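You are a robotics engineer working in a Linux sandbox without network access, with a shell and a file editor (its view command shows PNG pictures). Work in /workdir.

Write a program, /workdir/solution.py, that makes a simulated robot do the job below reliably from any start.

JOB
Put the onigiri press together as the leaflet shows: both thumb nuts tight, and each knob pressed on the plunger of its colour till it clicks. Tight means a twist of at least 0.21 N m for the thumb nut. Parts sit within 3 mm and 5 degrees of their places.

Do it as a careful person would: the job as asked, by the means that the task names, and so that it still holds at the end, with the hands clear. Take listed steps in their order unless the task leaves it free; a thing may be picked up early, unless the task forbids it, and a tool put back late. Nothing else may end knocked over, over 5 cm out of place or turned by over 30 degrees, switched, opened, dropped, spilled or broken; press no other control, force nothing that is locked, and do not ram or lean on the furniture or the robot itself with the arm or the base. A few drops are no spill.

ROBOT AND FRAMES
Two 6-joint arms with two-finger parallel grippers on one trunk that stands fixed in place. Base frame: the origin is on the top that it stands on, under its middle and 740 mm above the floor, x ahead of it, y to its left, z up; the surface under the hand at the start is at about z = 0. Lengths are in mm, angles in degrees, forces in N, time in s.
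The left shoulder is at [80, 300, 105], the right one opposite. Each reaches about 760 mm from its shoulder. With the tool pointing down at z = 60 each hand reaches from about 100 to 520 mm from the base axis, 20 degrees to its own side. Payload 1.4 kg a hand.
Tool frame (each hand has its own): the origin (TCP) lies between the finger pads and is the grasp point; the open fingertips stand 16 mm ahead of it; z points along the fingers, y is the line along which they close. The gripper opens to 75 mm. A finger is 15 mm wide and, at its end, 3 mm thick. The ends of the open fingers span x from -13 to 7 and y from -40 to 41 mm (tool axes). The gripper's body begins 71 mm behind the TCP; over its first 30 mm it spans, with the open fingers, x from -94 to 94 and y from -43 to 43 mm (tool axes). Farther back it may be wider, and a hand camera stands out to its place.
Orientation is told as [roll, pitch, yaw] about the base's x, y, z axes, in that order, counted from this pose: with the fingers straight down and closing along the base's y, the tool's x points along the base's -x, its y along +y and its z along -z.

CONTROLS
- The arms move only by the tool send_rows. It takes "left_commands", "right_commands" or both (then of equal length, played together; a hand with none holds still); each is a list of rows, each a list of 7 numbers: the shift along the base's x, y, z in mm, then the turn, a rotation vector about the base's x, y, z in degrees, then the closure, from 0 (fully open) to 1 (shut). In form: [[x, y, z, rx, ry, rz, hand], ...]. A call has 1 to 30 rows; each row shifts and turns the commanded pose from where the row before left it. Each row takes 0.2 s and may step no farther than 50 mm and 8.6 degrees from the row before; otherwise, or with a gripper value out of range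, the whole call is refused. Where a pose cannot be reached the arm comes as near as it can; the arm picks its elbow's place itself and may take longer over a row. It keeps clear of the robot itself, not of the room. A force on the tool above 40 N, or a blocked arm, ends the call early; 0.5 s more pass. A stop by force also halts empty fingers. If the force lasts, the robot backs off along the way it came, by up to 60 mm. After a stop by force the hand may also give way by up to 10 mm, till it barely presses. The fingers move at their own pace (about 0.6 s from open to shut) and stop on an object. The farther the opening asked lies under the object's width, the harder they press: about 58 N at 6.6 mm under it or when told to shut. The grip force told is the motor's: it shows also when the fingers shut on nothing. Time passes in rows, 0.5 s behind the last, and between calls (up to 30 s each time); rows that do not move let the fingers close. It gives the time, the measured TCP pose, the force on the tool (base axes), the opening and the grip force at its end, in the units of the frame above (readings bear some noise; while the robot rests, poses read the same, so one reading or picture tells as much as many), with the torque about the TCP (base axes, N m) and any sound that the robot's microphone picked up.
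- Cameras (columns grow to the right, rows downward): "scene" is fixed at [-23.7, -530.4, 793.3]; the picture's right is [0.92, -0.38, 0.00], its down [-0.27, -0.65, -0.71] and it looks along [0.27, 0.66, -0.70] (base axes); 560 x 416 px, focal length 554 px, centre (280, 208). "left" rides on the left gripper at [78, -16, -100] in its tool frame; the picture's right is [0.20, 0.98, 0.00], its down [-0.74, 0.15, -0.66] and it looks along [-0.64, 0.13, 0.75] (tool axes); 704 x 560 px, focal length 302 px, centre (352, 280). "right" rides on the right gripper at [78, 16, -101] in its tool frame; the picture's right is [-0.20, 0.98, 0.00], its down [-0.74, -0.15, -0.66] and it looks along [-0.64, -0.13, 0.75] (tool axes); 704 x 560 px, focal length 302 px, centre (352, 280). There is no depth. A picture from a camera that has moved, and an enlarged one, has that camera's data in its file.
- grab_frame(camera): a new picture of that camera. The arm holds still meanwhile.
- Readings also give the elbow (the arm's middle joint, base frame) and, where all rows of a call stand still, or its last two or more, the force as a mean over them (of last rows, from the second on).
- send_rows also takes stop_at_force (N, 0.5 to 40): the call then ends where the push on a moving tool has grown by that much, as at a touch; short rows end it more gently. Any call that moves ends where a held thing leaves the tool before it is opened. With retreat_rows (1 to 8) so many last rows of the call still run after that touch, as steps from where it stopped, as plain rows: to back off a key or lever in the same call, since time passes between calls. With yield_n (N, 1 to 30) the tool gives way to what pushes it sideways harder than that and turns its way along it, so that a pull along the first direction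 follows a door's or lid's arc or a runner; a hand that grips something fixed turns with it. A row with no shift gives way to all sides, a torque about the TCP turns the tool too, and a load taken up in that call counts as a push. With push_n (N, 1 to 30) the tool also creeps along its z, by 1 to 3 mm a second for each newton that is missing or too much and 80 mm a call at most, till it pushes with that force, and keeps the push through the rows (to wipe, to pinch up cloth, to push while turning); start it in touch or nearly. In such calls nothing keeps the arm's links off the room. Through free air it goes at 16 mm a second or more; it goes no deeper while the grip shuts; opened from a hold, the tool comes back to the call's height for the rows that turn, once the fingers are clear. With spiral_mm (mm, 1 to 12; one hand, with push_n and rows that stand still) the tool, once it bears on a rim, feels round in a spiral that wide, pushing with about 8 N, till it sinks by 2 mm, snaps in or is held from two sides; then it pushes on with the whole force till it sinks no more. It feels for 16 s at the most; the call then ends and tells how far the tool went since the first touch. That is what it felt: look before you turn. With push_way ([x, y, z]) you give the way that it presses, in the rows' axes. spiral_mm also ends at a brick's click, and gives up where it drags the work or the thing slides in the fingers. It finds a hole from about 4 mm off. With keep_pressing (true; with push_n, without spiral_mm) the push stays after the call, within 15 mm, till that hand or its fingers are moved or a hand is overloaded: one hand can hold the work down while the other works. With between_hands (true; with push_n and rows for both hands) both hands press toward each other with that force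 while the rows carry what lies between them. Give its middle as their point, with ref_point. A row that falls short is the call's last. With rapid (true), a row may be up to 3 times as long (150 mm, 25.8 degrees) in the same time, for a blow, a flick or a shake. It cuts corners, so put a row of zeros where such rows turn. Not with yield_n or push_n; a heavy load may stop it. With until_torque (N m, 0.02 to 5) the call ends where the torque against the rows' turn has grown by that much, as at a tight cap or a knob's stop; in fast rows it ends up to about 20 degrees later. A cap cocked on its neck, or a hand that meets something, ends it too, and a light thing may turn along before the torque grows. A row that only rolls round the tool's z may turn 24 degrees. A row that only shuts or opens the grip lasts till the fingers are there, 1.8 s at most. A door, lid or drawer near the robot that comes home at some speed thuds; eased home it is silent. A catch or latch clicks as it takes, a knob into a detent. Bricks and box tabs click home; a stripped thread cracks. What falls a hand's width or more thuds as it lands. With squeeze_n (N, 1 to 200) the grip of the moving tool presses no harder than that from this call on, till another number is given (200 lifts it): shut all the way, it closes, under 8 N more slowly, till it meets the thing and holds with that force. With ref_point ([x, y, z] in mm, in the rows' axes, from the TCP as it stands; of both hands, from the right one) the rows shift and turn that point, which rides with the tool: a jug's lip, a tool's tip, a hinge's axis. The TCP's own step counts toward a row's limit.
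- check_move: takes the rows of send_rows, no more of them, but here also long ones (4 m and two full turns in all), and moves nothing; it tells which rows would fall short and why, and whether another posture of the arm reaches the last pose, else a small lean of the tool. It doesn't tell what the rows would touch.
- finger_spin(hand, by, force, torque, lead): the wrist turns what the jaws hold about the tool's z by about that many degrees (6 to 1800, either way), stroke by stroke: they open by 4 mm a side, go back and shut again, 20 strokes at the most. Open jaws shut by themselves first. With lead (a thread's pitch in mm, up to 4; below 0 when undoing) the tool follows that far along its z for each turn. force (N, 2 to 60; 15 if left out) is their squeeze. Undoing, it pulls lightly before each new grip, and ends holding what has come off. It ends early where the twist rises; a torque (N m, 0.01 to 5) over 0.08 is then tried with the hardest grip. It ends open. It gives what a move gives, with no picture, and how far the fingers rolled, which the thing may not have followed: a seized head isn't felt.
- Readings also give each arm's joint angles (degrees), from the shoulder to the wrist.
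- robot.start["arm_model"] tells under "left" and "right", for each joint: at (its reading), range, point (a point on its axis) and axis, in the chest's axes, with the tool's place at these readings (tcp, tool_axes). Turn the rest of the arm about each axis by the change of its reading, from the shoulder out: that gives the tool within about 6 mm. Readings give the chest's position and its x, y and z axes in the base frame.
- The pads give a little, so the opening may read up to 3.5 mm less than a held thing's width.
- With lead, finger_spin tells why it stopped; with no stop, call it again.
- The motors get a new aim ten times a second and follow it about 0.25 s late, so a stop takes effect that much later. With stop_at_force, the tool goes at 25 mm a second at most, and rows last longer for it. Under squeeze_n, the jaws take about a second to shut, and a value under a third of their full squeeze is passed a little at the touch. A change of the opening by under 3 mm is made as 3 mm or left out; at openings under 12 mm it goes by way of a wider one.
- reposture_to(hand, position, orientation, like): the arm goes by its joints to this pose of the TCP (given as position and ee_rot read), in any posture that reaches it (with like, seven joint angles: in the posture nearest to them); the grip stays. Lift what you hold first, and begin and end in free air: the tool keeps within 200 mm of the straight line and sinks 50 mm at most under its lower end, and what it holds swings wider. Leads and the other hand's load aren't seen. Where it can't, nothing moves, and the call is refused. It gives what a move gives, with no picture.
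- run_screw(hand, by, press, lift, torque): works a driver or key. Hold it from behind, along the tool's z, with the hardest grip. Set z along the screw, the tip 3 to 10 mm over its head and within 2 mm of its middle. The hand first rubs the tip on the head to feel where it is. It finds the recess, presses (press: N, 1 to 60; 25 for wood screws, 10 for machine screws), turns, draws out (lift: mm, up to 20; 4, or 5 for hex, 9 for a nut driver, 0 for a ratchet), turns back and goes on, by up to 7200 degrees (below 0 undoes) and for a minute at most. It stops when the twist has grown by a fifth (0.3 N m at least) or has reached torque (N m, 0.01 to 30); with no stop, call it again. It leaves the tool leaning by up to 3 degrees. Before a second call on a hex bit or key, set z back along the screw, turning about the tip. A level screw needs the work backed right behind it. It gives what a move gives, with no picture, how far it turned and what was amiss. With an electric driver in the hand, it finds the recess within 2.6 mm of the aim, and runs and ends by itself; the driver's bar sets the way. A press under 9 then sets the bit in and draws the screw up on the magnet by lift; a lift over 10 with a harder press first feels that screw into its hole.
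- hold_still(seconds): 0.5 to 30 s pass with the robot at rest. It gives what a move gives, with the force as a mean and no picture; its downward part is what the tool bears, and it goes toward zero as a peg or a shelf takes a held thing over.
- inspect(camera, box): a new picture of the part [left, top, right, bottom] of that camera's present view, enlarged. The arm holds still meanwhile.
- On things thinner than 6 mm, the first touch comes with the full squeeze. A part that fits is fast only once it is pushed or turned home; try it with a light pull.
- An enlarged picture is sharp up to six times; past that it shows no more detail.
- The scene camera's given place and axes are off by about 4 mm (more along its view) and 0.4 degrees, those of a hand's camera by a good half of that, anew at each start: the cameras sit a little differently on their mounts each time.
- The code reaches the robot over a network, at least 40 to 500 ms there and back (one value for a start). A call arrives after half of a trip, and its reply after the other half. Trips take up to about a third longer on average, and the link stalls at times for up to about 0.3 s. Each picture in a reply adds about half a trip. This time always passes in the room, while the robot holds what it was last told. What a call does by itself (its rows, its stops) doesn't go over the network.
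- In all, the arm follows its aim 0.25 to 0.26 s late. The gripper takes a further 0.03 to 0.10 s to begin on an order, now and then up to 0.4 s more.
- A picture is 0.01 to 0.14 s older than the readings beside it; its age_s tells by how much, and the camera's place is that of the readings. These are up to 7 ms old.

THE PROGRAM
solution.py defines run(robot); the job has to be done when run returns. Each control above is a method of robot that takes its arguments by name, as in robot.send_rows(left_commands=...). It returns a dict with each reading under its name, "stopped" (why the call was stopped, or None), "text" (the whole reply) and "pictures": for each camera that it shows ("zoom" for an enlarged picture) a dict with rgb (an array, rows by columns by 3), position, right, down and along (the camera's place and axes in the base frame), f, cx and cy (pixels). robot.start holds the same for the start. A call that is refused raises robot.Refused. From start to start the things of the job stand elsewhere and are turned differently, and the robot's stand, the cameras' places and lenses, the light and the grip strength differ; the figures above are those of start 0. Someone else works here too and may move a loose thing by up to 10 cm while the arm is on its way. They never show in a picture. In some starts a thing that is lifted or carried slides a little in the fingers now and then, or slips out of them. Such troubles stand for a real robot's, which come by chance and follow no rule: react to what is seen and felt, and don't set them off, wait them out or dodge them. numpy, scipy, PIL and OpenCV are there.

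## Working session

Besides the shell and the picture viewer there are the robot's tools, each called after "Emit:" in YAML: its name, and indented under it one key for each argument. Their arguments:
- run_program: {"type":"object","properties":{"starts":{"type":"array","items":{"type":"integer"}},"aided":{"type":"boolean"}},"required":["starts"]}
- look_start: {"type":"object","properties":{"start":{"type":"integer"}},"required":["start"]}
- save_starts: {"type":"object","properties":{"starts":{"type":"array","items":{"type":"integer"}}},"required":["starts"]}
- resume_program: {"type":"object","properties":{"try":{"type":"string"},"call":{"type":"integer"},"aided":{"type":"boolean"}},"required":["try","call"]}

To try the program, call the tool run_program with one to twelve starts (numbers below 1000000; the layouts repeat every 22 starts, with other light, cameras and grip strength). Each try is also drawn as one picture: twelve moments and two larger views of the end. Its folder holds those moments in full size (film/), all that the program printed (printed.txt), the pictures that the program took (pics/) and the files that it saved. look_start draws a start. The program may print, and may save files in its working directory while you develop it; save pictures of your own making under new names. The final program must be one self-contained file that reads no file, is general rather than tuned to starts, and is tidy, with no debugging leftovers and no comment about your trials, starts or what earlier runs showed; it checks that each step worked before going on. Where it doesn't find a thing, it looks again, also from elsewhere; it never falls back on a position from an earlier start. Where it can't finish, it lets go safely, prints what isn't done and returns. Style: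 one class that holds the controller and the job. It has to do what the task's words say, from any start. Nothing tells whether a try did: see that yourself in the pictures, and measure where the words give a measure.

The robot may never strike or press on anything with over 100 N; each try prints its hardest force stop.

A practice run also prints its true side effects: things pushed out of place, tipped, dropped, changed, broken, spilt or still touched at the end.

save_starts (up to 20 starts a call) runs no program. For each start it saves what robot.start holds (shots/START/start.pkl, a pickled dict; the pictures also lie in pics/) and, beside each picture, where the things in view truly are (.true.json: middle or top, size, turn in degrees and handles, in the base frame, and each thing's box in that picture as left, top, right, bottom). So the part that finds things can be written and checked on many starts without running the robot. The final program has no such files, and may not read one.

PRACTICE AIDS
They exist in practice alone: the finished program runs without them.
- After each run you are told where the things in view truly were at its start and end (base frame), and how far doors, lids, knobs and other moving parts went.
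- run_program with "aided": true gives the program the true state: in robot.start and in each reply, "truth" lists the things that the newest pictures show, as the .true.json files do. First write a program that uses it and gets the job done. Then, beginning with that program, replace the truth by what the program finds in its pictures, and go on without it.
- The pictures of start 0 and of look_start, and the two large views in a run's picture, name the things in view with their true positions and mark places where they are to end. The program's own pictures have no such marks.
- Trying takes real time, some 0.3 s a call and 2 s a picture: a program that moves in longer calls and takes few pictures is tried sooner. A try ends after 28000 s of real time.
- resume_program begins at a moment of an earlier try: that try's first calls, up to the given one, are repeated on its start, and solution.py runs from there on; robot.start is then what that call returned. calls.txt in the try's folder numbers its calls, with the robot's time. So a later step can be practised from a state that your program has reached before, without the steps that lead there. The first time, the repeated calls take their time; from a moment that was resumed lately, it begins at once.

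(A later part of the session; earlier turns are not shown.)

```bash
cd /workdir; cat s/g_motion.py; cat s/z_dev.py
```

```text
    # ------------------------------------------------------------ planning

    def held(self):
        return next((part for part in self.parts.values() if part.parent is self.tool), None)

    def margins(self, joints):
        """How far each posture lies inside the joints' limits; below 0 it is out of reach."""
        return np.minimum(joints - self.limits[:, 0], self.limits[:, 1] - joints).min(-1)

    def balls(self, opening=None):
        """The outline of the gripper with what it holds, in the tool's axes."""
        balls, part = gripper_balls(self.reply['left_opening'] if opening is None else opening), self.held()
        if part:
            load = part_balls(part)
            balls = np.r_[balls, np.c_[place(part.pose, load[:, :3]), load[:, 3]]]
        return balls

    def distances(self, points, ignore=()):
        """How far each point (..., 3) lies from the things in the room, the table aside."""
        slant = np.radians(LEAFLET_LEAN)
        distances = (self.leaflet - points[..., 0]) * np.cos(slant) + points[..., 2] * np.sin(slant)
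        near = (points[..., 0] < 190) | (points[..., 1] < -130)
        x, y, z = self.reply['right_position']
        robot = np.r_[ROBOT_BLOCKS, [block(x, y, z - 20, 450, 50, (80, 10))]]
        distances[near] = np.minimum(distances[near], block_distances(points[near], robot))
        for part in self.parts.values():
            if part.pose is None or part.parent is self.tool or any(part is other for other in ignore):
                continue
            local = place(inverse(self.where(part)), points)
            near = (abs(local - part.middle) < abs(part.corners - part.middle).max(0) + 70).all(-1)
            distances[near] = np.minimum(distances[near], block_distances(local[near], part.blocks))
        return distances

    def clearances(self, poses, balls, ignore=()):
        """For each tool pose, how far the balls and the wrist stay from the things in the room."""
        wrist, radii = wrist_balls(np.asarray(poses))
        points = np.concatenate([spread_out(poses, balls[:, :3]), wrist], 1)
        return (self.distances(points, ignore) - np.r_[balls[:, 3], radii]).min(1)

    def raised(self, pose, height, balls, spare=18):
        """A posture above the pose with all balls over that height, leaning outward if it must."""
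        outward = unit((pose[:3, 3] - ARM_FOOT) * [1, 1, 0])
        changes = product(range(-24, 64, 4), (0, -30, 30, 60, 100, -70, -120))
        options = np.array([frame(pose[:3, 3] + slide * outward, tilt * np.cross(outward, UP))
                            @ frame(turn=pose[:3, :3])
                            for tilt, slide in sorted(changes, key=lambda pair: np.abs(pair).sum())])
        options[:, 2, 3] += np.maximum(height - lowest(options, balls), 0)
        joints = motor_angles(options, self.errors)
        reachable = np.flatnonzero(self.margins(joints) > 1.5)
        for batch in np.array_split(reachable, [4, 20]):
            fine = (elbow_room(options[batch]) > spare - 10) & (self.clearances(options[batch], balls) > spare + 1)
            if fine.any():
                return joints[batch[fine.argmax()]]
        return None

    def leg(self, start, end):
        """Close postures from one to the other: straight up or down if one is over the other."""
        first, last = true_poses(np.array([start, end]), self.errors)
        if length((last - first)[:2, 3]) < 35 and abs(end[5] - start[5]) < 30:
            path = motor_angles([first] + straight(first, last, 6, 1.5), self.errors)
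            if self.margins(path).min() > 0:
                return path
        return np.linspace(start, end, int(abs(end - start).max() / 1.5) + 2)

    def route(self, start, goal):
        """Postures from one to the other that pass over all that stands on the table."""
        balls = self.balls()
        ends = true_poses(np.array([start, goal]), self.errors)
        end_room, end_height = self.clearances(ends, balls), lowest(ends, balls)
        for spare, height in product((24, 16, 9, 4), (0, 105, 135, 165, 200, 240)):
            corners = [start, *[self.raised(end, height, balls, spare) for end in ends if height], goal]
            if any(corner is None for corner in corners):
                continue
            path = np.concatenate([self.leg(a, b) for a, b in zip(corners, corners[1:])])
            poses = true_poses(path, self.errors)
            room, above = self.clearances(poses, balls), lowest(poses, balls)
            sideways = length((poses[:, None, :2, 3] - ends[:, :2, 3]))
            turned = abs(path[:, None, 5] - [start[5], goal[5]])
            away = np.maximum(sideways + turned / 2 - 15, 0)
            need_room = np.minimum(spare, (np.minimum(end_room - 3, 18) + (0.1 + spare / 100) * away).min(1))
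            climb = min(spare / 12, 0.8) * np.maximum(away - 25, 0)
            need_height = np.minimum(98, (end_height - 3 + climb).min(1))
            if (room > need_room).all() and (above > need_height).all() and self.allowed(path):
                return path
        return None

    def detour(self, start, goal):
        """The same by way of a high posture, well away from the robot's own body."""
        for swing, roll in product((start[0], goal[0]), (start[5], goal[5], 0)):
            between = np.r_[swing, PARKED[1:5], roll]
            first = self.route(start, between)
            second = None if first is None else self.route(between, goal)
            if second is not None:
                return np.concatenate([first, second])
        raise Trouble('no free way for the arm')

    def allowed(self, path, opening=None):
        """Whether the robot, which keeps well clear of itself, would go through these postures."""
        poses = tool_poses(path[np.unique(np.linspace(0, len(path) - 1, 24, dtype=int))])
        if elbow_room(poses).min() > 45:
            return True
        if opening and abs(opening - self.reply['left_opening']) > 3:
            self.open_to(opening)
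        lead = tool_poses(np.linspace(self.tool.joints, path[0], 5)[1:-1])
        reply = self.robot.check_move(left_commands=rows_through([self.command, *lead, *poses], self.closure))
        short = re.search(r'short: row ([\d, ]+)', reply['text'])
        return not short or max(map(int, re.findall(r'\d+', short[1]))) <= len(lead)

    # ------------------------------------------------------------ moving

    def take(self, reply):
        """Takes in the readings of a reply."""
        self.reply = reply
        self.halt = reply['stopped'] or ('out of reach' if 'out of reach' in reply['text'] else None)
        self.snapped |= any(word in str(reply.get('heard')) for word in ('snap', 'click'))
        self.follow(read_pose(reply))

    def send(self, readings, **options):
        """Commands these poses, one a row or more. Gives False if the robot stopped early."""
        readings = [pose for start, end in zip([self.command, *readings], readings)
                    for pose in straight(start, end, 48, 25 if options.get('rapid') else 8.5)]
        rows = rows_through([self.command, *readings], self.closure)
        for first in range(0, len(rows), 30):
            self.take(self.robot.send_rows(left_commands=rows[first:first + 30], **options))
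            if self.halt:
                self.command = self.tool.reading
                return False
            self.command = readings[min(first + 29, len(rows) - 1)]
        return True

    def move(self, readings, **options):
        """The same for a move through free air, which nothing should stop."""
        if not self.send(readings, **options):
            raise Trouble('the arm was stopped: %s' % self.halt)

    def rows_along(self, path, shift=32, turn=7.5):
        """Poses a row apart along a dense path of postures, with a gentle start and end."""
        poses = np.concatenate([[self.command], tool_poses(path)[1:]])
        steps = [gap(a, b) for a, b in zip(poses, poses[1:])]
        durations = [max(length(step[:3]) / shift, length(step[3:]) / turn, 1e-6) for step in steps]
        progress = np.r_[0, np.cumsum(durations)]
        count = int(progress[-1] + 2)
        paces = np.r_[0.5, np.ones(count - 2), 0.5]
        rows = []
        for mark in np.cumsum(paces) / paces.sum() * progress[-1]:
            i = min(np.searchsorted(progress, mark), len(steps)) - 1
            rows.append(poses[i] @ twisted(steps[i] * (mark - progress[i]) / (progress[i + 1] - progress[i])))
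        return rows

    def travel(self, goal):
        """Goes to a posture through free air."""
        if self.margins(goal) < 0:
            raise Trouble('a pose is out of reach')
        for _ in range(3):
            path = self.route(self.tool.joints, goal)
            if self.send(self.rows_along(self.detour(self.tool.joints, goal) if path is None else path)):
                return self.come_to_rest()
            if self.reply['stopped']:
                break
        raise Trouble('the arm was stopped: %s' % self.halt)

    def come_to_rest(self):
        """Waits for an arm that trails far behind, and allows for the lag that it keeps."""
        for limit in (12, 12, 18):
            lag = gap(self.tool.reading, self.command)
            self.said('lag', lag)
            if length(lag[:3]) < limit and length(lag[3:]) < limit / 3:
                self.command = self.command @ twisted(-0.25 * lag)
                return
            self.move([self.command] * 2)
        self.command = self.tool.reading
        raise Trouble('the arm is held back')

    def readings_for(self, poses):
        joints = motor_angles(poses, self.errors)
        if self.margins(joints).min() < -0.5:
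            raise Trouble('a pose is out of reach')
        return tool_poses(joints)

    def glide(self, goal, shift=12, **options):
        """Moves the tool straight to a true pose. Gives False if it was stopped."""
        return self.send(straight(self.command, self.readings_for([goal])[0], shift), **options)

    def settle(self, goal, tolerance=0.5):
        """Brings the tool onto a true pose close by, against the friction of its joints."""
        for _ in range(5):
            reading = self.readings_for([goal])[0]
            miss = gap(self.tool.reading, reading)
            if length(miss[:3]) < tolerance and length(miss[3:]) < 1.5 * tolerance:
                return
            if not self.send(straight(self.command, self.command @ twisted(0.8 * miss))):
                return

    def open_to(self, opening):
        self.closure = closure_for(opening)
        self.send([self.command] * 2)

    # ------------------------------------------------------------ looking

    def look(self, *parts, points=()):
        """Takes a picture, enlarged to these parts or points if any are given, and learns from it."""
        box, points = None, np.vstack([np.reshape(points, (-1, 3)), *map(self.outline_of, parts)])
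        if len(points):
            points = place(inverse(self.where(self.camera)), points)
            spots = np.clip(pixels(self.lens, points[points[:, 2] > 20]), 0, self.frame_size)
            low, high = (spots.min(0), spots.max(0)) if len(spots) else (0, self.frame_size)
            size = np.clip(((high - low + 50) / self.frame_size).max(), 0.3, 1) * self.frame_size
            corner = np.clip((low + high - size) / 2, 0, self.frame_size - size)
            if size[0] < 0.85 * self.frame_size[0]:
                box = [int(value) for value in (*corner, *(corner + size))]
        reply = self.robot.inspect(camera='left', box=box) if box else self.robot.grab_frame(camera='left')
        self.view, self.pictures = make_view(reply['pictures']['zoom' if box else 'left']), self.pictures + 1
        self.follow(self.view.read @ inverse(self.mount))
        fits = self.track(self.view)
        self.detect(self.view)
        return fits

    def outline_of(self, part):
        return place(self.where(part), part.corners)

    def face(self, part):
        """Goes to a new posture from which the camera has a close view of the part."""
        self.view_points(self.outline_of(part)[::len(part.corners) // 8], close=True)

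    def in_view(self, joints, points):
        """For each posture and point, how well the camera would see it, from 0 to 1."""
        cameras = true_poses(joints, self.errors) @ self.camera.pose
        rays = points - cameras[:, None, :3, 3]
        seen = rays @ cameras[:, :3, :3]
        covered = silhouette(self.lens, self.gripper_cover())
        if self.held():
            covered |= silhouette(self.lens, place(self.where(self.held(), self.camera), self.held().mesh.faces))
        room = cv2.distanceTransform(np.pad(1 - covered[1:-1, 1:-1], 1), cv2.DIST_L2, 3)
        room[420:] = 0
        spots = np.int32(np.clip(pixels(self.lens, seen), 0, self.frame_size - 1))
        free = room[spots[..., 1], spots[..., 0]] * seen[..., 2] / self.lens.f
        steep = -unit(rays)[..., 2]
        behind = np.min([block_distances(points - share * rays, ROBOT_BLOCKS) for share in (0.15, 0.3, 0.5)], 0)
        return (np.clip((free - 10) / 45, 0, 1) * np.clip((steep - 0.35) / 0.4, 0, 1)
                * np.clip((620 - length(rays)) / 220, 0, 1) * (behind > 10)), length(rays)

    def view_points(self, points, weights=None, close=False):
        """Goes to a posture from which the camera sees many of the points, and not the last one again."""
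        random = np.random.default_rng(len(self.visited))
        joints = random.uniform([-115, -50, 36, 30, 50, -110], [115, 60, 135, 86, 130, 110], (5000, 6))
        joints[:, 3] = np.minimum(random.uniform(150, 195, len(joints)) - joints[:, 1:3].sum(1), 85)
        joints = joints[(self.margins(joints) > 2) & (joints[:, 1:4].sum(1) > 145)]
        balls = self.balls()
        poses = true_poses(joints, self.errors)
        joints = joints[(lowest(poses, balls) > 112) & (elbow_room(poses) > 5)]
        worth, distance = self.in_view(joints, points)
        worth = worth * (np.clip(1.3 - distance / 700, 0, 1) if close else 1)
        worth = np.average(worth, 1, weights)
        effort = abs((joints - self.tool.joints) * [1.5, 1, 1, 1, 1, 0.7]).max(1)
        worth = worth * (1 - effort / 500)
        eyes = (true_poses(joints, self.errors) @ self.camera.pose)[:, :3, 3]
        for earlier in self.visited[-3:]:
            worth *= 1 - (0.65 if close else 0.3) * np.clip(1 - length(eyes - earlier) / 130, 0, 1)
        for best in np.argsort(-worth)[:40]:
            room = self.clearances(true_poses(joints[[best]], self.errors), balls)[0]
            if room > 25 and self.route(self.tool.joints, joints[best]) is not None:
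                self.visited.append(eyes[best])
                return self.travel(joints[best])
        raise Trouble('no place to look from')

    def survey(self, wanted):
        """Looks round until the wanted parts are found, first where they seem or were last seen to be."""
        grid = table_grid()
        unseen, checked = np.ones(len(grid)), {}
        for _ in range(24):
            missing = [part for part in wanted if not part.sure]
            if not missing:
                return True
            hinted = [part for part in missing if part.pose is not None and checked.get(part.name, 0) < 2]
            if hinted:
                part = min(hinted, key=lambda part: length((self.where(part) - self.where(self.tool))[:2, 3]))
                checked[part.name] = checked.get(part.name, 0) + 1
                part.score *= 0.5
                self.face(part)
            else:
                likely = np.ones(len(grid))
                if self.base.pose is not None:
                    likely += 4 * (abs(grid[:, 1] - self.base.pose[1, 3] + 40) < 300) * (grid[:, 0] < self.leaflet)
                self.view_points(grid, unseen * likely)
            self.look()
            if hinted and not part.sure:
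                self.look(part)
            unseen *= 1 - 0.9 * self.in_view(self.tool.joints[None], grid)[0][0] ** 2
            self.place_leaflet()
        return all(part.sure for part in wanted)

    def place_leaflet(self):
        """The leaflet stands behind all the parts."""
        if self.bar.sure and not self.held():
            farthest = max(self.outline_of(part)[:, 0].max() for part in self.known())
            self.reached = max(self.reached, farthest)
            self.leaflet = self.reached + 14


# ---------------------------------------------------------------- DEV ONLY
import time, pickle, os, traceback
np.set_printoptions(precision=2, suppress=True, linewidth=200)
class Spy:
    def __init__(s, robot): s.r = robot; s.start = robot.start; s.Refused = robot.Refused; s.n = 0; s.t = 0; s.last = None
    def __getattr__(s, name):
        def call(**k):
            s.n += 1; r = getattr(s.r, name)(**k); s.t = r.get('time_s', s.t); s.last = r
            if r.get('truth'): s.truth = r['truth']
            if name not in ('grab_frame', 'inspect'):
                t = r['text']; extra = [l for l in t.splitlines() if not l.startswith(('left_', 'right_', 'time_s', 'chest', 'left joints', 'right joints'))]
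                if (extra or r.get('stopped')) and name != 'check_move': LOG('   <', name, r.get('stopped'), ' | '.join(l for l in extra if not l.startswith('stopped'))[:300])
            return r
        return call
T0 = time.time(); LOGF = open('log.txt', 'w'); SPY = []
def LOG(*a):
    print(f'[{SPY[0].n} t{SPY[0].t:.0f}]' if SPY else '', *a, file=LOGF, flush=True)
def six(T): return np.r_[T[:3, 3], rotation_vector(T[:3, :3])]
class Dev(PressAssembler):
    npic = 0
    def __init__(s, robot):
        SPY.append(Spy(robot)); s.notes = []; super().__init__(SPY[0])
    def note(s, view, part, fit, contrast=None):
        if fit is not None: s.notes.append((part, fit, contrast))
    def look(s, *a, **k):
        s.notes = []; t0 = time.process_time(); fits = super().look(*a, **k)
        if s.view is not None:
            im = s.view.rgb[..., ::-1].copy()
            for part, fit, contrast in s.notes:
                if contrast is None or fit.good:
                    for (u, v), e in zip(pixels(s.view, place(fit.pose, fit.points)), fit.errors):
                        cv2.circle(im, (int(u * 8 - 4), int(v * 8 - 4)), 7, ((255, 0, 0) if fit.fair else (0, 0, 255)) if abs(e) < 1.2 else (0, 0, 0), -1, cv2.LINE_AA, 3)
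            cv2.imwrite(f'fit{SPY[0].n:04d}.jpg', im)
        LOG(f'  look x{(s.view.f if s.view else 0) / s.lens.f:.1f} {time.process_time() - t0:.1f}s', '; '.join(
            f"{''.join(w[:3] for w in p.name.split())}{'' if c is None else '?'}{'' if f.good else '~' if f.fair else '!'} q{f.quality:.2f} v{f.share:.1f}" + (f' s{f.surprise:.0f}' if getattr(f, 'surprise', 0) > 6 else '') + (f' c{f.colour:.1f}' if f.colour < .6 else '')
            for p, f, c in s.notes if (c is None and f.share > .25) or f.good))
        return fits
    def state(s):
        for p in s.parts.values():
            if p.pose is not None: LOG('    ', p.name, 'sure' if p.sure else 'hint', six(s.where(p)))
        LOG('    errors', s.errors, 'cam', gap(s.mount, s.camera.pose))
    def mishap(s, t):
        LOG('MISHAP', repr(t), '|', ' < '.join(f'{f.name}:{f.lineno}' for f in traceback.extract_tb(t.__traceback__)[::-1]))
    def finished(s, part):
        if part and s.done(part): LOG('DONE', part.name, 'wall', round(time.time() - T0)); s.checkpoint(part.name.replace(' ', '_'))
    def dump(s, part, spot, views, close):
        pickle.dump(dict(part=part.name, spot=spot, close=[{**vars(v), 'cache': {}} for v in close], views=[{**vars(v), 'cache': {}, 'evidence': np.float16(v.evidence)} for v in views], truth=vars(SPY[0]).get('truth')), open('examine%d.pkl' % SPY[0].n, 'wb'))
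    def said(s, *w): LOG(*[round(float(x), 2) if isinstance(x, (float, np.floating)) else x for x in w])
    def checkpoint(s, name):
        LOG('CHECKPOINT', name, 'call', SPY[0].n)
        pickle.dump((SPY[0].n, {k: v for k, v in vars(s).items() if k not in ('robot', 'notes', 'view')}), open(name + '.pkl', 'wb'))
    @classmethod
    def restore(cls, robot, path):
        s = cls.__new__(cls); SPY.append(Spy(robot)); SPY[0].n, d = pickle.load(open('/workdir/runs/' + path + '.pkl', 'rb'))
        vars(s).update(d); s.robot = SPY[0]; s.notes = []
        for p in s.parts.values(): vars(p).setdefault('fast', False); vars(p).setdefault('absence', 0); vars(p).setdefault('doubts', 0)
        vars(s).setdefault('snapped', False); vars(s).setdefault('halt', None); vars(s).setdefault('work_area', np.float32([[100,0],[500,0],[500,400],[100,400]]))
        return s
```

```bash
cd /workdir; cat s/e_room.py; cat s/h_fallen.py; ls runs/068_start531 | head -40 | tr '\n' ' '; cat x/cock.py
```

```text
# ---------------------------------------------------------------- room to move, and ways to grip

LEAFLET_LEAN = 36

# The robot's own body: as obstacles, as it shows in pictures, and the zone that its arm keeps out of.
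ROBOT_BLOCKS = np.array([block(60, 300, 0, 14, half=(36, 100)), block(60, 300, 0, 60, 42),
                         block(60, 300, 60, 130, 48), block(60, 300, 130, 300, 26),
                         block(60, -300, 0, 400, 95), block(0, 0, 0, 65, 54), block(0, 0, 65, 125, 42),
                         block(-25, 0, 125, 220, 42), block(-75, 0, 220, 400, 60)])
ROBOT_FEET = joined(prism(circle(42) + (60, 300), 0, 130, ''), prism(circle(54), 0, 125, ''),
                    prism(rectangle(36, 100) + (60, 300), 0, 14, '')).faces
AVOIDED_BLOCKS = np.array([block(60, 300, 0, 400, 72), block(60, 300, 0, 72, 34, (9, 78)),
                           block(0, 0, 0, 400, 62)])

# For each kind: the height at which it is gripped, the point between the pads that goes there,
# and the shifts of the grip along the part.
GRIPS = {'plate': (6, (0, 0, 12), (0, -30, 30, -82, 82)), 'bar': (6, (0, 0, 12), (0, -32, 32, -63, 63)),
         'ring': (25, (-3, 0, 5), ()), 'plunger': (56, (-3, 0, 4), ()),
         'nut': (12, (-2, 0, 8), ()), 'knob': (21.5, (-2, 0, 5), ())}
PLATE_END = 70  # a grip this far out serves to turn the plate over
LYING = {'ring': 90, 'plunger': 102, 'nut': 92, 'knob': 95}  # the lean of a part that lies on its side


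def block_distances(points, blocks):
    """How far each point (..., 3) lies outside the nearest of the blocks."""
    beyond = abs(points[..., None, :] - blocks[:, :3]) - blocks[:, 3:6]
    level = beyond[..., :2]
    outside = np.stack([length(np.maximum(level, 0)) + np.minimum(level.max(-1), 0) - blocks[:, 6],
                        beyond[..., 2]], -1)
    return (length(np.maximum(outside, 0)) + np.minimum(outside.max(-1), 0)).min(-1)


def table_grid():
    """Points all over the table within the arm's reach."""
    grid = np.array([(x, y, 15) for x in range(20, 600, 45) for y in range(-260, 800, 45)], float)
    return grid[(length(grid - ARM_FOOT) < 660) & (block_distances(grid, ROBOT_BLOCKS) > 25)]


def gripper_balls(opening):
    """Balls (x, y, z, radius) that outline the gripper and its camera, in the tool's axes."""
    balls = []
    for z in (16, 11, 5, -2, -10, -20, -30, -40, -50):
        back, thick = np.interp(z, (-50, -6, 16), (-56, -21, -5.5)), np.interp(z, (-50, -6, 16), (24, 8, 3))
        balls += [(x, side * (opening / 2 + y), z, 0) for side in (-1, 1) for y in (0, thick)
                  for x in np.linspace(back, 6, 3 if z > -25 else 5)]
    wide = max(opening / 2 + 25, 43) - 8
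    balls += [(x, y, -60, 8) for x in np.linspace(-86, -2, 7) for y in np.linspace(-wide, wide, 7)]
    balls += [(x, y, -71, 8) for x in np.linspace(-86, -2, 5) for y in (-35, 0, 35)]
    balls += [(80, -16, -101, 17), (55, -13, -101, 8), (30, -10, -101, 8), (5, -6, -101, 8), (-78, 0, -85, 18)]
    balls += [(-44, 0, z, 32) for z in (-95, -120, -145, -170)]
    return np.array(balls, float)


def spread_out(poses, points):
    """The points (m, 3) placed by each of the poses (n, 4, 4)."""
    poses = np.asarray(poses)
    return points @ poses[:, :3, :3].transpose(0, 2, 1) + poses[:, None, :3, 3]


def lowest(poses, balls):
    """For each pose, the height of the lowest of the balls."""
    return (spread_out(poses, balls[:, :3])[..., 2] - balls[:, 3]).min(1)


def elbow_room(poses):
    """Roughly how far each tool pose lies outside the zone round its own body that the robot avoids."""
    balls = gripper_balls(75)[::2]
    return (block_distances(spread_out(poses, balls[:, :3]), AVOIDED_BLOCKS) - balls[:, 3]).min(1)


def part_balls(part):
    """Points that outline a part, as balls in its own axes."""
    points = [part.corners[::max(len(part.corners) // 70, 1)]]
    for x, y, z, a, b, height, radius in part.blocks:
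        levels = np.linspace(z - height, z + height, int(height // 6) + 2)
        around = circle(radius, 8) if radius else [(u, v) for u in np.linspace(-a, a, 23) for v in (-b, 0, b)]
        points.append([(x + u, y + v, level) for u, v in around for level in levels])
    points = np.concatenate(points)
    return np.c_[points, np.zeros(len(points))]


def closing_lines(part):
    """The lines across the part: the jaws' axes (y closes), the width, and how far the contacts are offset."""
    height, _, shifts = GRIPS[part.kind]
    if part.kind in ('plate', 'bar'):
        return [(flat(shift, 0, height, yaw), 2 * part.blocks[0, 4], 0) for yaw in (0, 180) for shift in shifts]
    if part.kind == 'ring':
        corners, yaws = np.add(lobes(part.shape), [0, 0, 4]), range(0, 360, 10 if part.period else 15)
    elif part.kind == 'nut':
        corners, yaws = np.c_[circle(15.5, 8), np.zeros(8)], np.arange(22.5, 380, 15)
    else:
        corners, yaws = np.array([(0, 0, part.blocks[-1, 6])]), range(0, 360, 15)
    lines = []
    for yaw in yaws:
        along, across = polar(1, yaw), polar(1, yaw + 90)
        reaches = [corners[:, :2] @ (side * across) + corners[:, 2] for side in (1, -1)]
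        touches = [corners[reach > reach.max() - 0.3, :2] @ along for reach in reaches]
        low, high = max(map(min, touches)), min(map(max, touches))
        middle = along * (low + high) / 2 + across * (reaches[0].max() - reaches[1].max()) / 2
        if low - high < 8:
            lines.append((flat(*middle, height, yaw), reaches[0].max() + reaches[1].max(), max(low - high, 0)))
    if part.kind == 'plunger':
        return lines + [(flat(z=18) @ jaws, width, skew) for jaws, width, skew in lines]
    return lines + [(frame(part.middle, (turn, 0, 0)), 2 * part.middle[2], 0) for turn in (90, -90)]


def grips(part):
    """All ways to grip the part, as arrays: the tool's pose in the part's axes, tilted about the closing line."""
    height, pads, _ = GRIPS[part.kind]
    lines, rows = closing_lines(part), []
    for tilt, shallow in product(range(-180, 180, 5), (False, True)):
        if shallow and (abs(tilt) < 35 or pads[2] > 10):
            continue
        tool = frame(turn=(0, -tilt, 0)) @ frame(turn=DOWN) @ frame((0, 0, -12) if shallow else np.negative(pads))
        tips = place(tool, [(6, 0, 16), (-5.5, 0, 16)])[:, 2] + height
        if abs(tilt) < 60:
            tool = flat(z=max(2.5 - tips.min(), 0)) @ tool
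        elif abs(tilt) > 120:
            tool = flat(z=min(2 * part.middle[2] - 2.5 - tips.max(), 0)) @ tool
        for jaws, width, skew in lines:
            if abs(jaws[0, 3]) > PLATE_END and abs(tilt) < 90:
                continue
            square = part.period > 0 and skew < 0.3 and jaws[2, 2] > 0.5
            cost = min(length(jaws[:2, 3]) / 50, 1.3) + skew / 3 + shallow + 1.5 * (jaws[2, 3] > height)
            rows.append((jaws @ tool, jaws, width, tilt if jaws[2, 2] > 0.5 else 180, square, cost))
    return Record(**dict(zip(('pose', 'jaws', 'width', 'tilt', 'square', 'cost'), map(np.array, zip(*rows)))))


def chosen(ways, index):
    """One of the ways, or some of them."""
    return Record(**{key: values[index] for key, values in vars(ways).items()})


def laying_over(hold, steepest, last_tilt):
    """Tool poses that lay down a plate, held upside down by one end, from standing on the other.

    The table turns it between the pads, and the tool turns down only once the plate leans well
    over. The poses are in the axes of the plate as it then lies.
    """
    hold = flat(yaw=180 * (hold[0, 3] < 0)) @ hold
    edge, pads = frame((-98, 0, 0)), frame(place(hold, GRIPS['plate'][1]))
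    slip = np.degrees(np.arctan2(hold[0, 2], hold[2, 2])) + 177 - last_tilt
    leaning = 57, steepest - 57
    stages = np.r_[np.linspace((steepest, 0), leaning, 5)[:-1], np.linspace(leaning, (3, slip), 10)]
    return np.array([edge @ frame(turn=(0, -slope, 0)) @ inverse(edge)
                     @ pads @ frame(turn=(0, -turn, 0)) @ inverse(pads) @ hold for slope, turn in stages])


    def find(self, part):
        """Makes sure where the part is: standing on the table or else lying anyhow."""
        if not part.sure and (part.fallen or not self.survey([part])) and not self.find_fallen(part):
            raise Trouble('the %s is not to be found' % part.name)

    def find_perched(self, part, views):
        """Tells if the views show the part cocked or caught above its place, and then takes it to be there."""
        seat, tilt = self.where(part), min(200 / length(part.corners[:, :2]).max(), 8)
        guesses = [seat @ flat(z=height) for height in np.arange(0, ENTRIES[part.kind] + 4, 6)]
        guesses += [seat @ frame((*polar(shift, way), 3), (*polar(tilt, way + 90), 0))
                    for way, shift in product(range(0, 360, 45), (5, 12))]
        pose, quality = max((fit_views(views, part, guess) for guess in guesses), key=lambda fit: fit[1])
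        self.said('perched', part.name, gap(seat, pose), quality)
        if quality < 0.5:
            return False
        self.assume(part, self.base, inverse(self.where(self.base)) @ pose, np.full(6, 2))
        return True

    def snapshot(self, part, points=()):
        """A view with its true pose and the triangles that may hide the part."""
        self.look(points=points)
        view = self.view
        view.pose, view.cover, view.cache = self.where(self.camera), self.gripper_cover(), {}
        self.weigh(view, part)
        return view

    def weigh(self, view, part):
        """Works out how much each pixel speaks for or against each of the part's paints."""
        faces = np.concatenate([place(self.where(other), other.mesh.faces) for other in self.known()])
        paints = np.concatenate([other.mesh.paint for other in self.known()])
        tops, faces = faces[..., 2].max(1), place(inverse(view.pose), faces)
        view.tops = np.max([height * silhouette(view, faces[tops > height]) for height in (1, 17, 32, 100)], 0)
        robot = np.concatenate([view.cover, place(inverse(view.pose), ROBOT_FEET)])
        cells, evidence = colour_bins(cv2.GaussianBlur(view.rgb, (0, 0), 0.8)), []
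        counts = np.bincount(cells[silhouette(view, robot) == 0], minlength=np.prod(COLOUR_CELLS))
        usual = (0.6 if part is self.plate else 2) * colour_chances(counts) + 1e-4
        for paint in np.unique(part.mesh.paint):
            own = colour_chances(self.colours[paint])
            votes = np.float32((own - usual) / (own + usual))[cells]
            alike = silhouette(view, np.concatenate([robot, faces[paints == paint]]))
            votes[cv2.dilate(alike, np.ones((7, 7))) > 0] = 0
            evidence.append(np.pad(cv2.GaussianBlur(votes, (0, 0), 1.5)[1:-1, 1:-1], 1))
        view.evidence, view.cover = np.array(evidence), np.concatenate([view.cover, faces])

    def likeliest_spot(self, views, grid, weights):
        """The point near the grid's points that has the most votes in all the views, and these votes."""
        near = list(product(range(-18, 19, 9), range(-18, 19, 9), range(-9, 100, 9)))
        spots, total = (grid[:, None] + near).reshape(-1, 3), 0
        for view in views:
            seen = place(inverse(view.pose), spots)
            votes = np.maximum(view.evidence.max(0), np.float32(view.tops > 0) - 1)
            blurred = cv2.GaussianBlur(votes, (0, 0), view.f / 60)
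            column, row = np.int32(np.clip(pixels(view, seen), 0, np.array(blurred.shape[::-1]) - 1)).T
            total += blurred[row, column] * in_picture(view, seen)
        worth = total * np.repeat(weights, len(near)) - spots[:, 2] / 1000
        worth[spots[:, 0] > self.leaflet + 60] = -1
        return spots[worth.argmax()], total[worth.argmax()]

    def find_fallen(self, part):
        """Looks round for the part's colours, first where it was lost, and examines where they show."""
        grid, views = table_grid(), []
        lost, reach = (self.base, 400) if part.pose is None else (part, 130)
        likely, unseen = 1 / (1 + (length(grid - self.where(lost)[:3, 3]) / reach) ** 2), np.ones(len(grid))
        part.fallen, part.pose, part.parent, part.score, tried = True, None, None, 0, []
        for _ in range(16):
            self.view_points(grid, unseen * likely ** 2)
            views.append(self.snapshot(part))
            unseen *= 1 - 0.7 * self.in_view(self.tool.joints[None], grid)[0][0] ** 2
            spot, support = self.likeliest_spot(views[-6:], grid, likely ** 0.25)
            if part.pose is not None and all(length((part.pose[:3, 3] - other)[:2]) > 30 for other in tried):
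                spot, support = place(part.pose, part.middle), 1
            self.said('spot', part.name, spot, support)
            if support > 0.5:
                if self.examine(part, spot, views[-6:], max(0.65 - len(views) / 100, 0.55)):
                    return True
                tried.append(spot)
                likely[length((grid - spot)[:, :2]) < 50] *= 0.01
            part.pose, part.score = None, 0
        return False

    def examine(self, part, spot, views, needed):
        """Works out from three sides how the part lies near the spot. Tells if it is there."""
        size, close = length(part.corners - part.middle).max(), []
        box = np.array(list(product((-1, 1), (-1, 1), (-0.3, 0.3))))
        for _ in range(3):
            self.view_points(spot + 0.6 * size * box, close=True)
            close.append(self.snapshot(part, spot + (1.2 * size + 25) * box))
            around = np.array([(*spot[:2] + step, 15) for step in product((-45, 0, 45), repeat=2)])
            spot, _ = self.likeliest_spot(views + close, around, np.ones(len(around)))
        self.dump(part, spot, views, close)  # DEV
        pose, quality = self.best_pose(part, spot, close)
        self.said('examined', part.name, six(pose), lean(pose), quality)
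        if quality < needed:
            return False
        if part.kind == 'bar' and lean(pose) > 90:
            pose = pose @ frame(2 * part.middle, (180, 0, 0))
        part.fallen = lean(pose) > 6 or pose[2, 3] > 4
        if part.fallen:
            self.assume(part, None, pose, np.full(6, 3))
        else:
            self.assume(part, None, settled(pose), 3 * ON_TABLE)
        part.sure = True
        self.look(part)
        self.face(part)
        self.look(part)
        if part.sure and self.near_place(part):
            self.attach(part, self.base, 0 * ON_TABLE)
        return part.sure

    def best_pose(self, part, spot, views):
        """The pose near the spot, either way up, that fits the views' colours and edges best."""
        guesses = likely_poses(views, part, spot, self.where(self.base)) + [part.pose] * (part.pose is not None)
        if part.kind in ('ring', 'nut', 'knob'):
            guesses += [pose @ frame(2 * part.middle, (0, 180, 0)) for pose in guesses]
        fits = [fit_views(views, part, pose) for pose in guesses]
        for _ in range(2):
            fits += [fit_views(views, part, pose, (3, 2, 1, 0.5, 0.2))
                     for pose, quality in sorted(fits, key=lambda fit: -fit[1])[:3] if quality < 0.82]
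        middles = np.array([pose for pose, _ in fits]) @ frame(part.middle)
        colours = colour_scores(views, surface_points(part), middles)
        worth = [quality + colour / 3 + 0.02 * (lean(pose) < 6) for (pose, quality), colour in zip(fits, colours)]
        pose, quality = fits[np.argmax(worth)]
        return pose, quality + min(colours[np.argmax(worth)] - 0.1, 0) / 3

calls.txt examine129.pkl film film.png fit0002.jpg fit0004.jpg fit0007.jpg fit0008.jpg fit0012.jpg fit0013.jpg fit0017.jpg fit0019.jpg fit0021.jpg fit0023.jpg fit0025.jpg fit0027.jpg fit0031.jpg fit0035.jpg fit0038.jpg fit0040.jpg fit0046.jpg fit0051.jpg fit0053.jpg fit0055.jpg fit0057.jpg fit0061.jpg fit0064.jpg fit0069.jpg fit0078.jpg fit0080.jpg fit0082.jpg fit0084.jpg fit0085.jpg fit0089.jpg fit0093.jpg fit0095.jpg fit0097.jpg fit0099.jpg fit0105.jpg fit0109.jpg class Cocker(Dev):
    def lower(s, part, target, radii=(0, 2.5, 4, 0)):
        if len(radii) > 1 and part.name not in s.tested and s.rng.random() < CHANCE.get(part.kind, 0):
            s.tested.add(part.name)
            d = polar(s.rng.uniform(3.5, 10), s.rng.uniform(0, 360)); LOG('DROPPED off by', part.name, d)
            off = lambda: frame((*d, 0)) @ target()
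            s.settle(flat(z=ENTRIES[part.kind] + 3) @ off() @ inverse(part.pose), 1)
            super().lower(part, off, [0])
            s.release(part, s.base); s.withdraw(part)
            s.assume(part, s.base, s.nearest_seat(part), np.full(6, 0.7)); s.blind = True
            return True
        s.tested.add(part.name)
        return super().lower(part, target, radii)
    def release(s, part, *a, **k):
        if not s.blind: super().release(part, *a, **k)
    def withdraw(s, part):
        if not s.blind: super().withdraw(part)
        s.blind = False
    def find_perched(s, part, views):
        ok = super().find_perched(part, views); LOG('FOUND perched' if ok else 'NOTFOUND perched', part.name, np.round(s.misplacement(part))); return ok
    def look(s, *a, **k):
        if SPY[0].t > 2300: raise KeyError('too long')
        return super().look(*a, **k)
    def find_fallen(s, part):
        ok = super().find_fallen(part); LOG('FOUND' if ok else 'NOTFOUND', part.name); return ok
CHANCE = {'plate': 0.5, 'bar': 0.8, 'ring': 0.6, 'plunger': 0.15}
def run(robot):
    a = Cocker(robot)
    try:
        a.tested, a.blind = set(), False; a.rng = np.random.default_rng(int(robot.start['pictures']['left']['rgb'].sum()))
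        a.assemble(); a.leave()
        print('END', [p.name for p in a.steps() if not a.done(p)], 'cpu', round(time.process_time()))
    except Exception:
        LOG(traceback.format_exc()); a.checkpoint('error'); print('CRASH')
    a.state()
```

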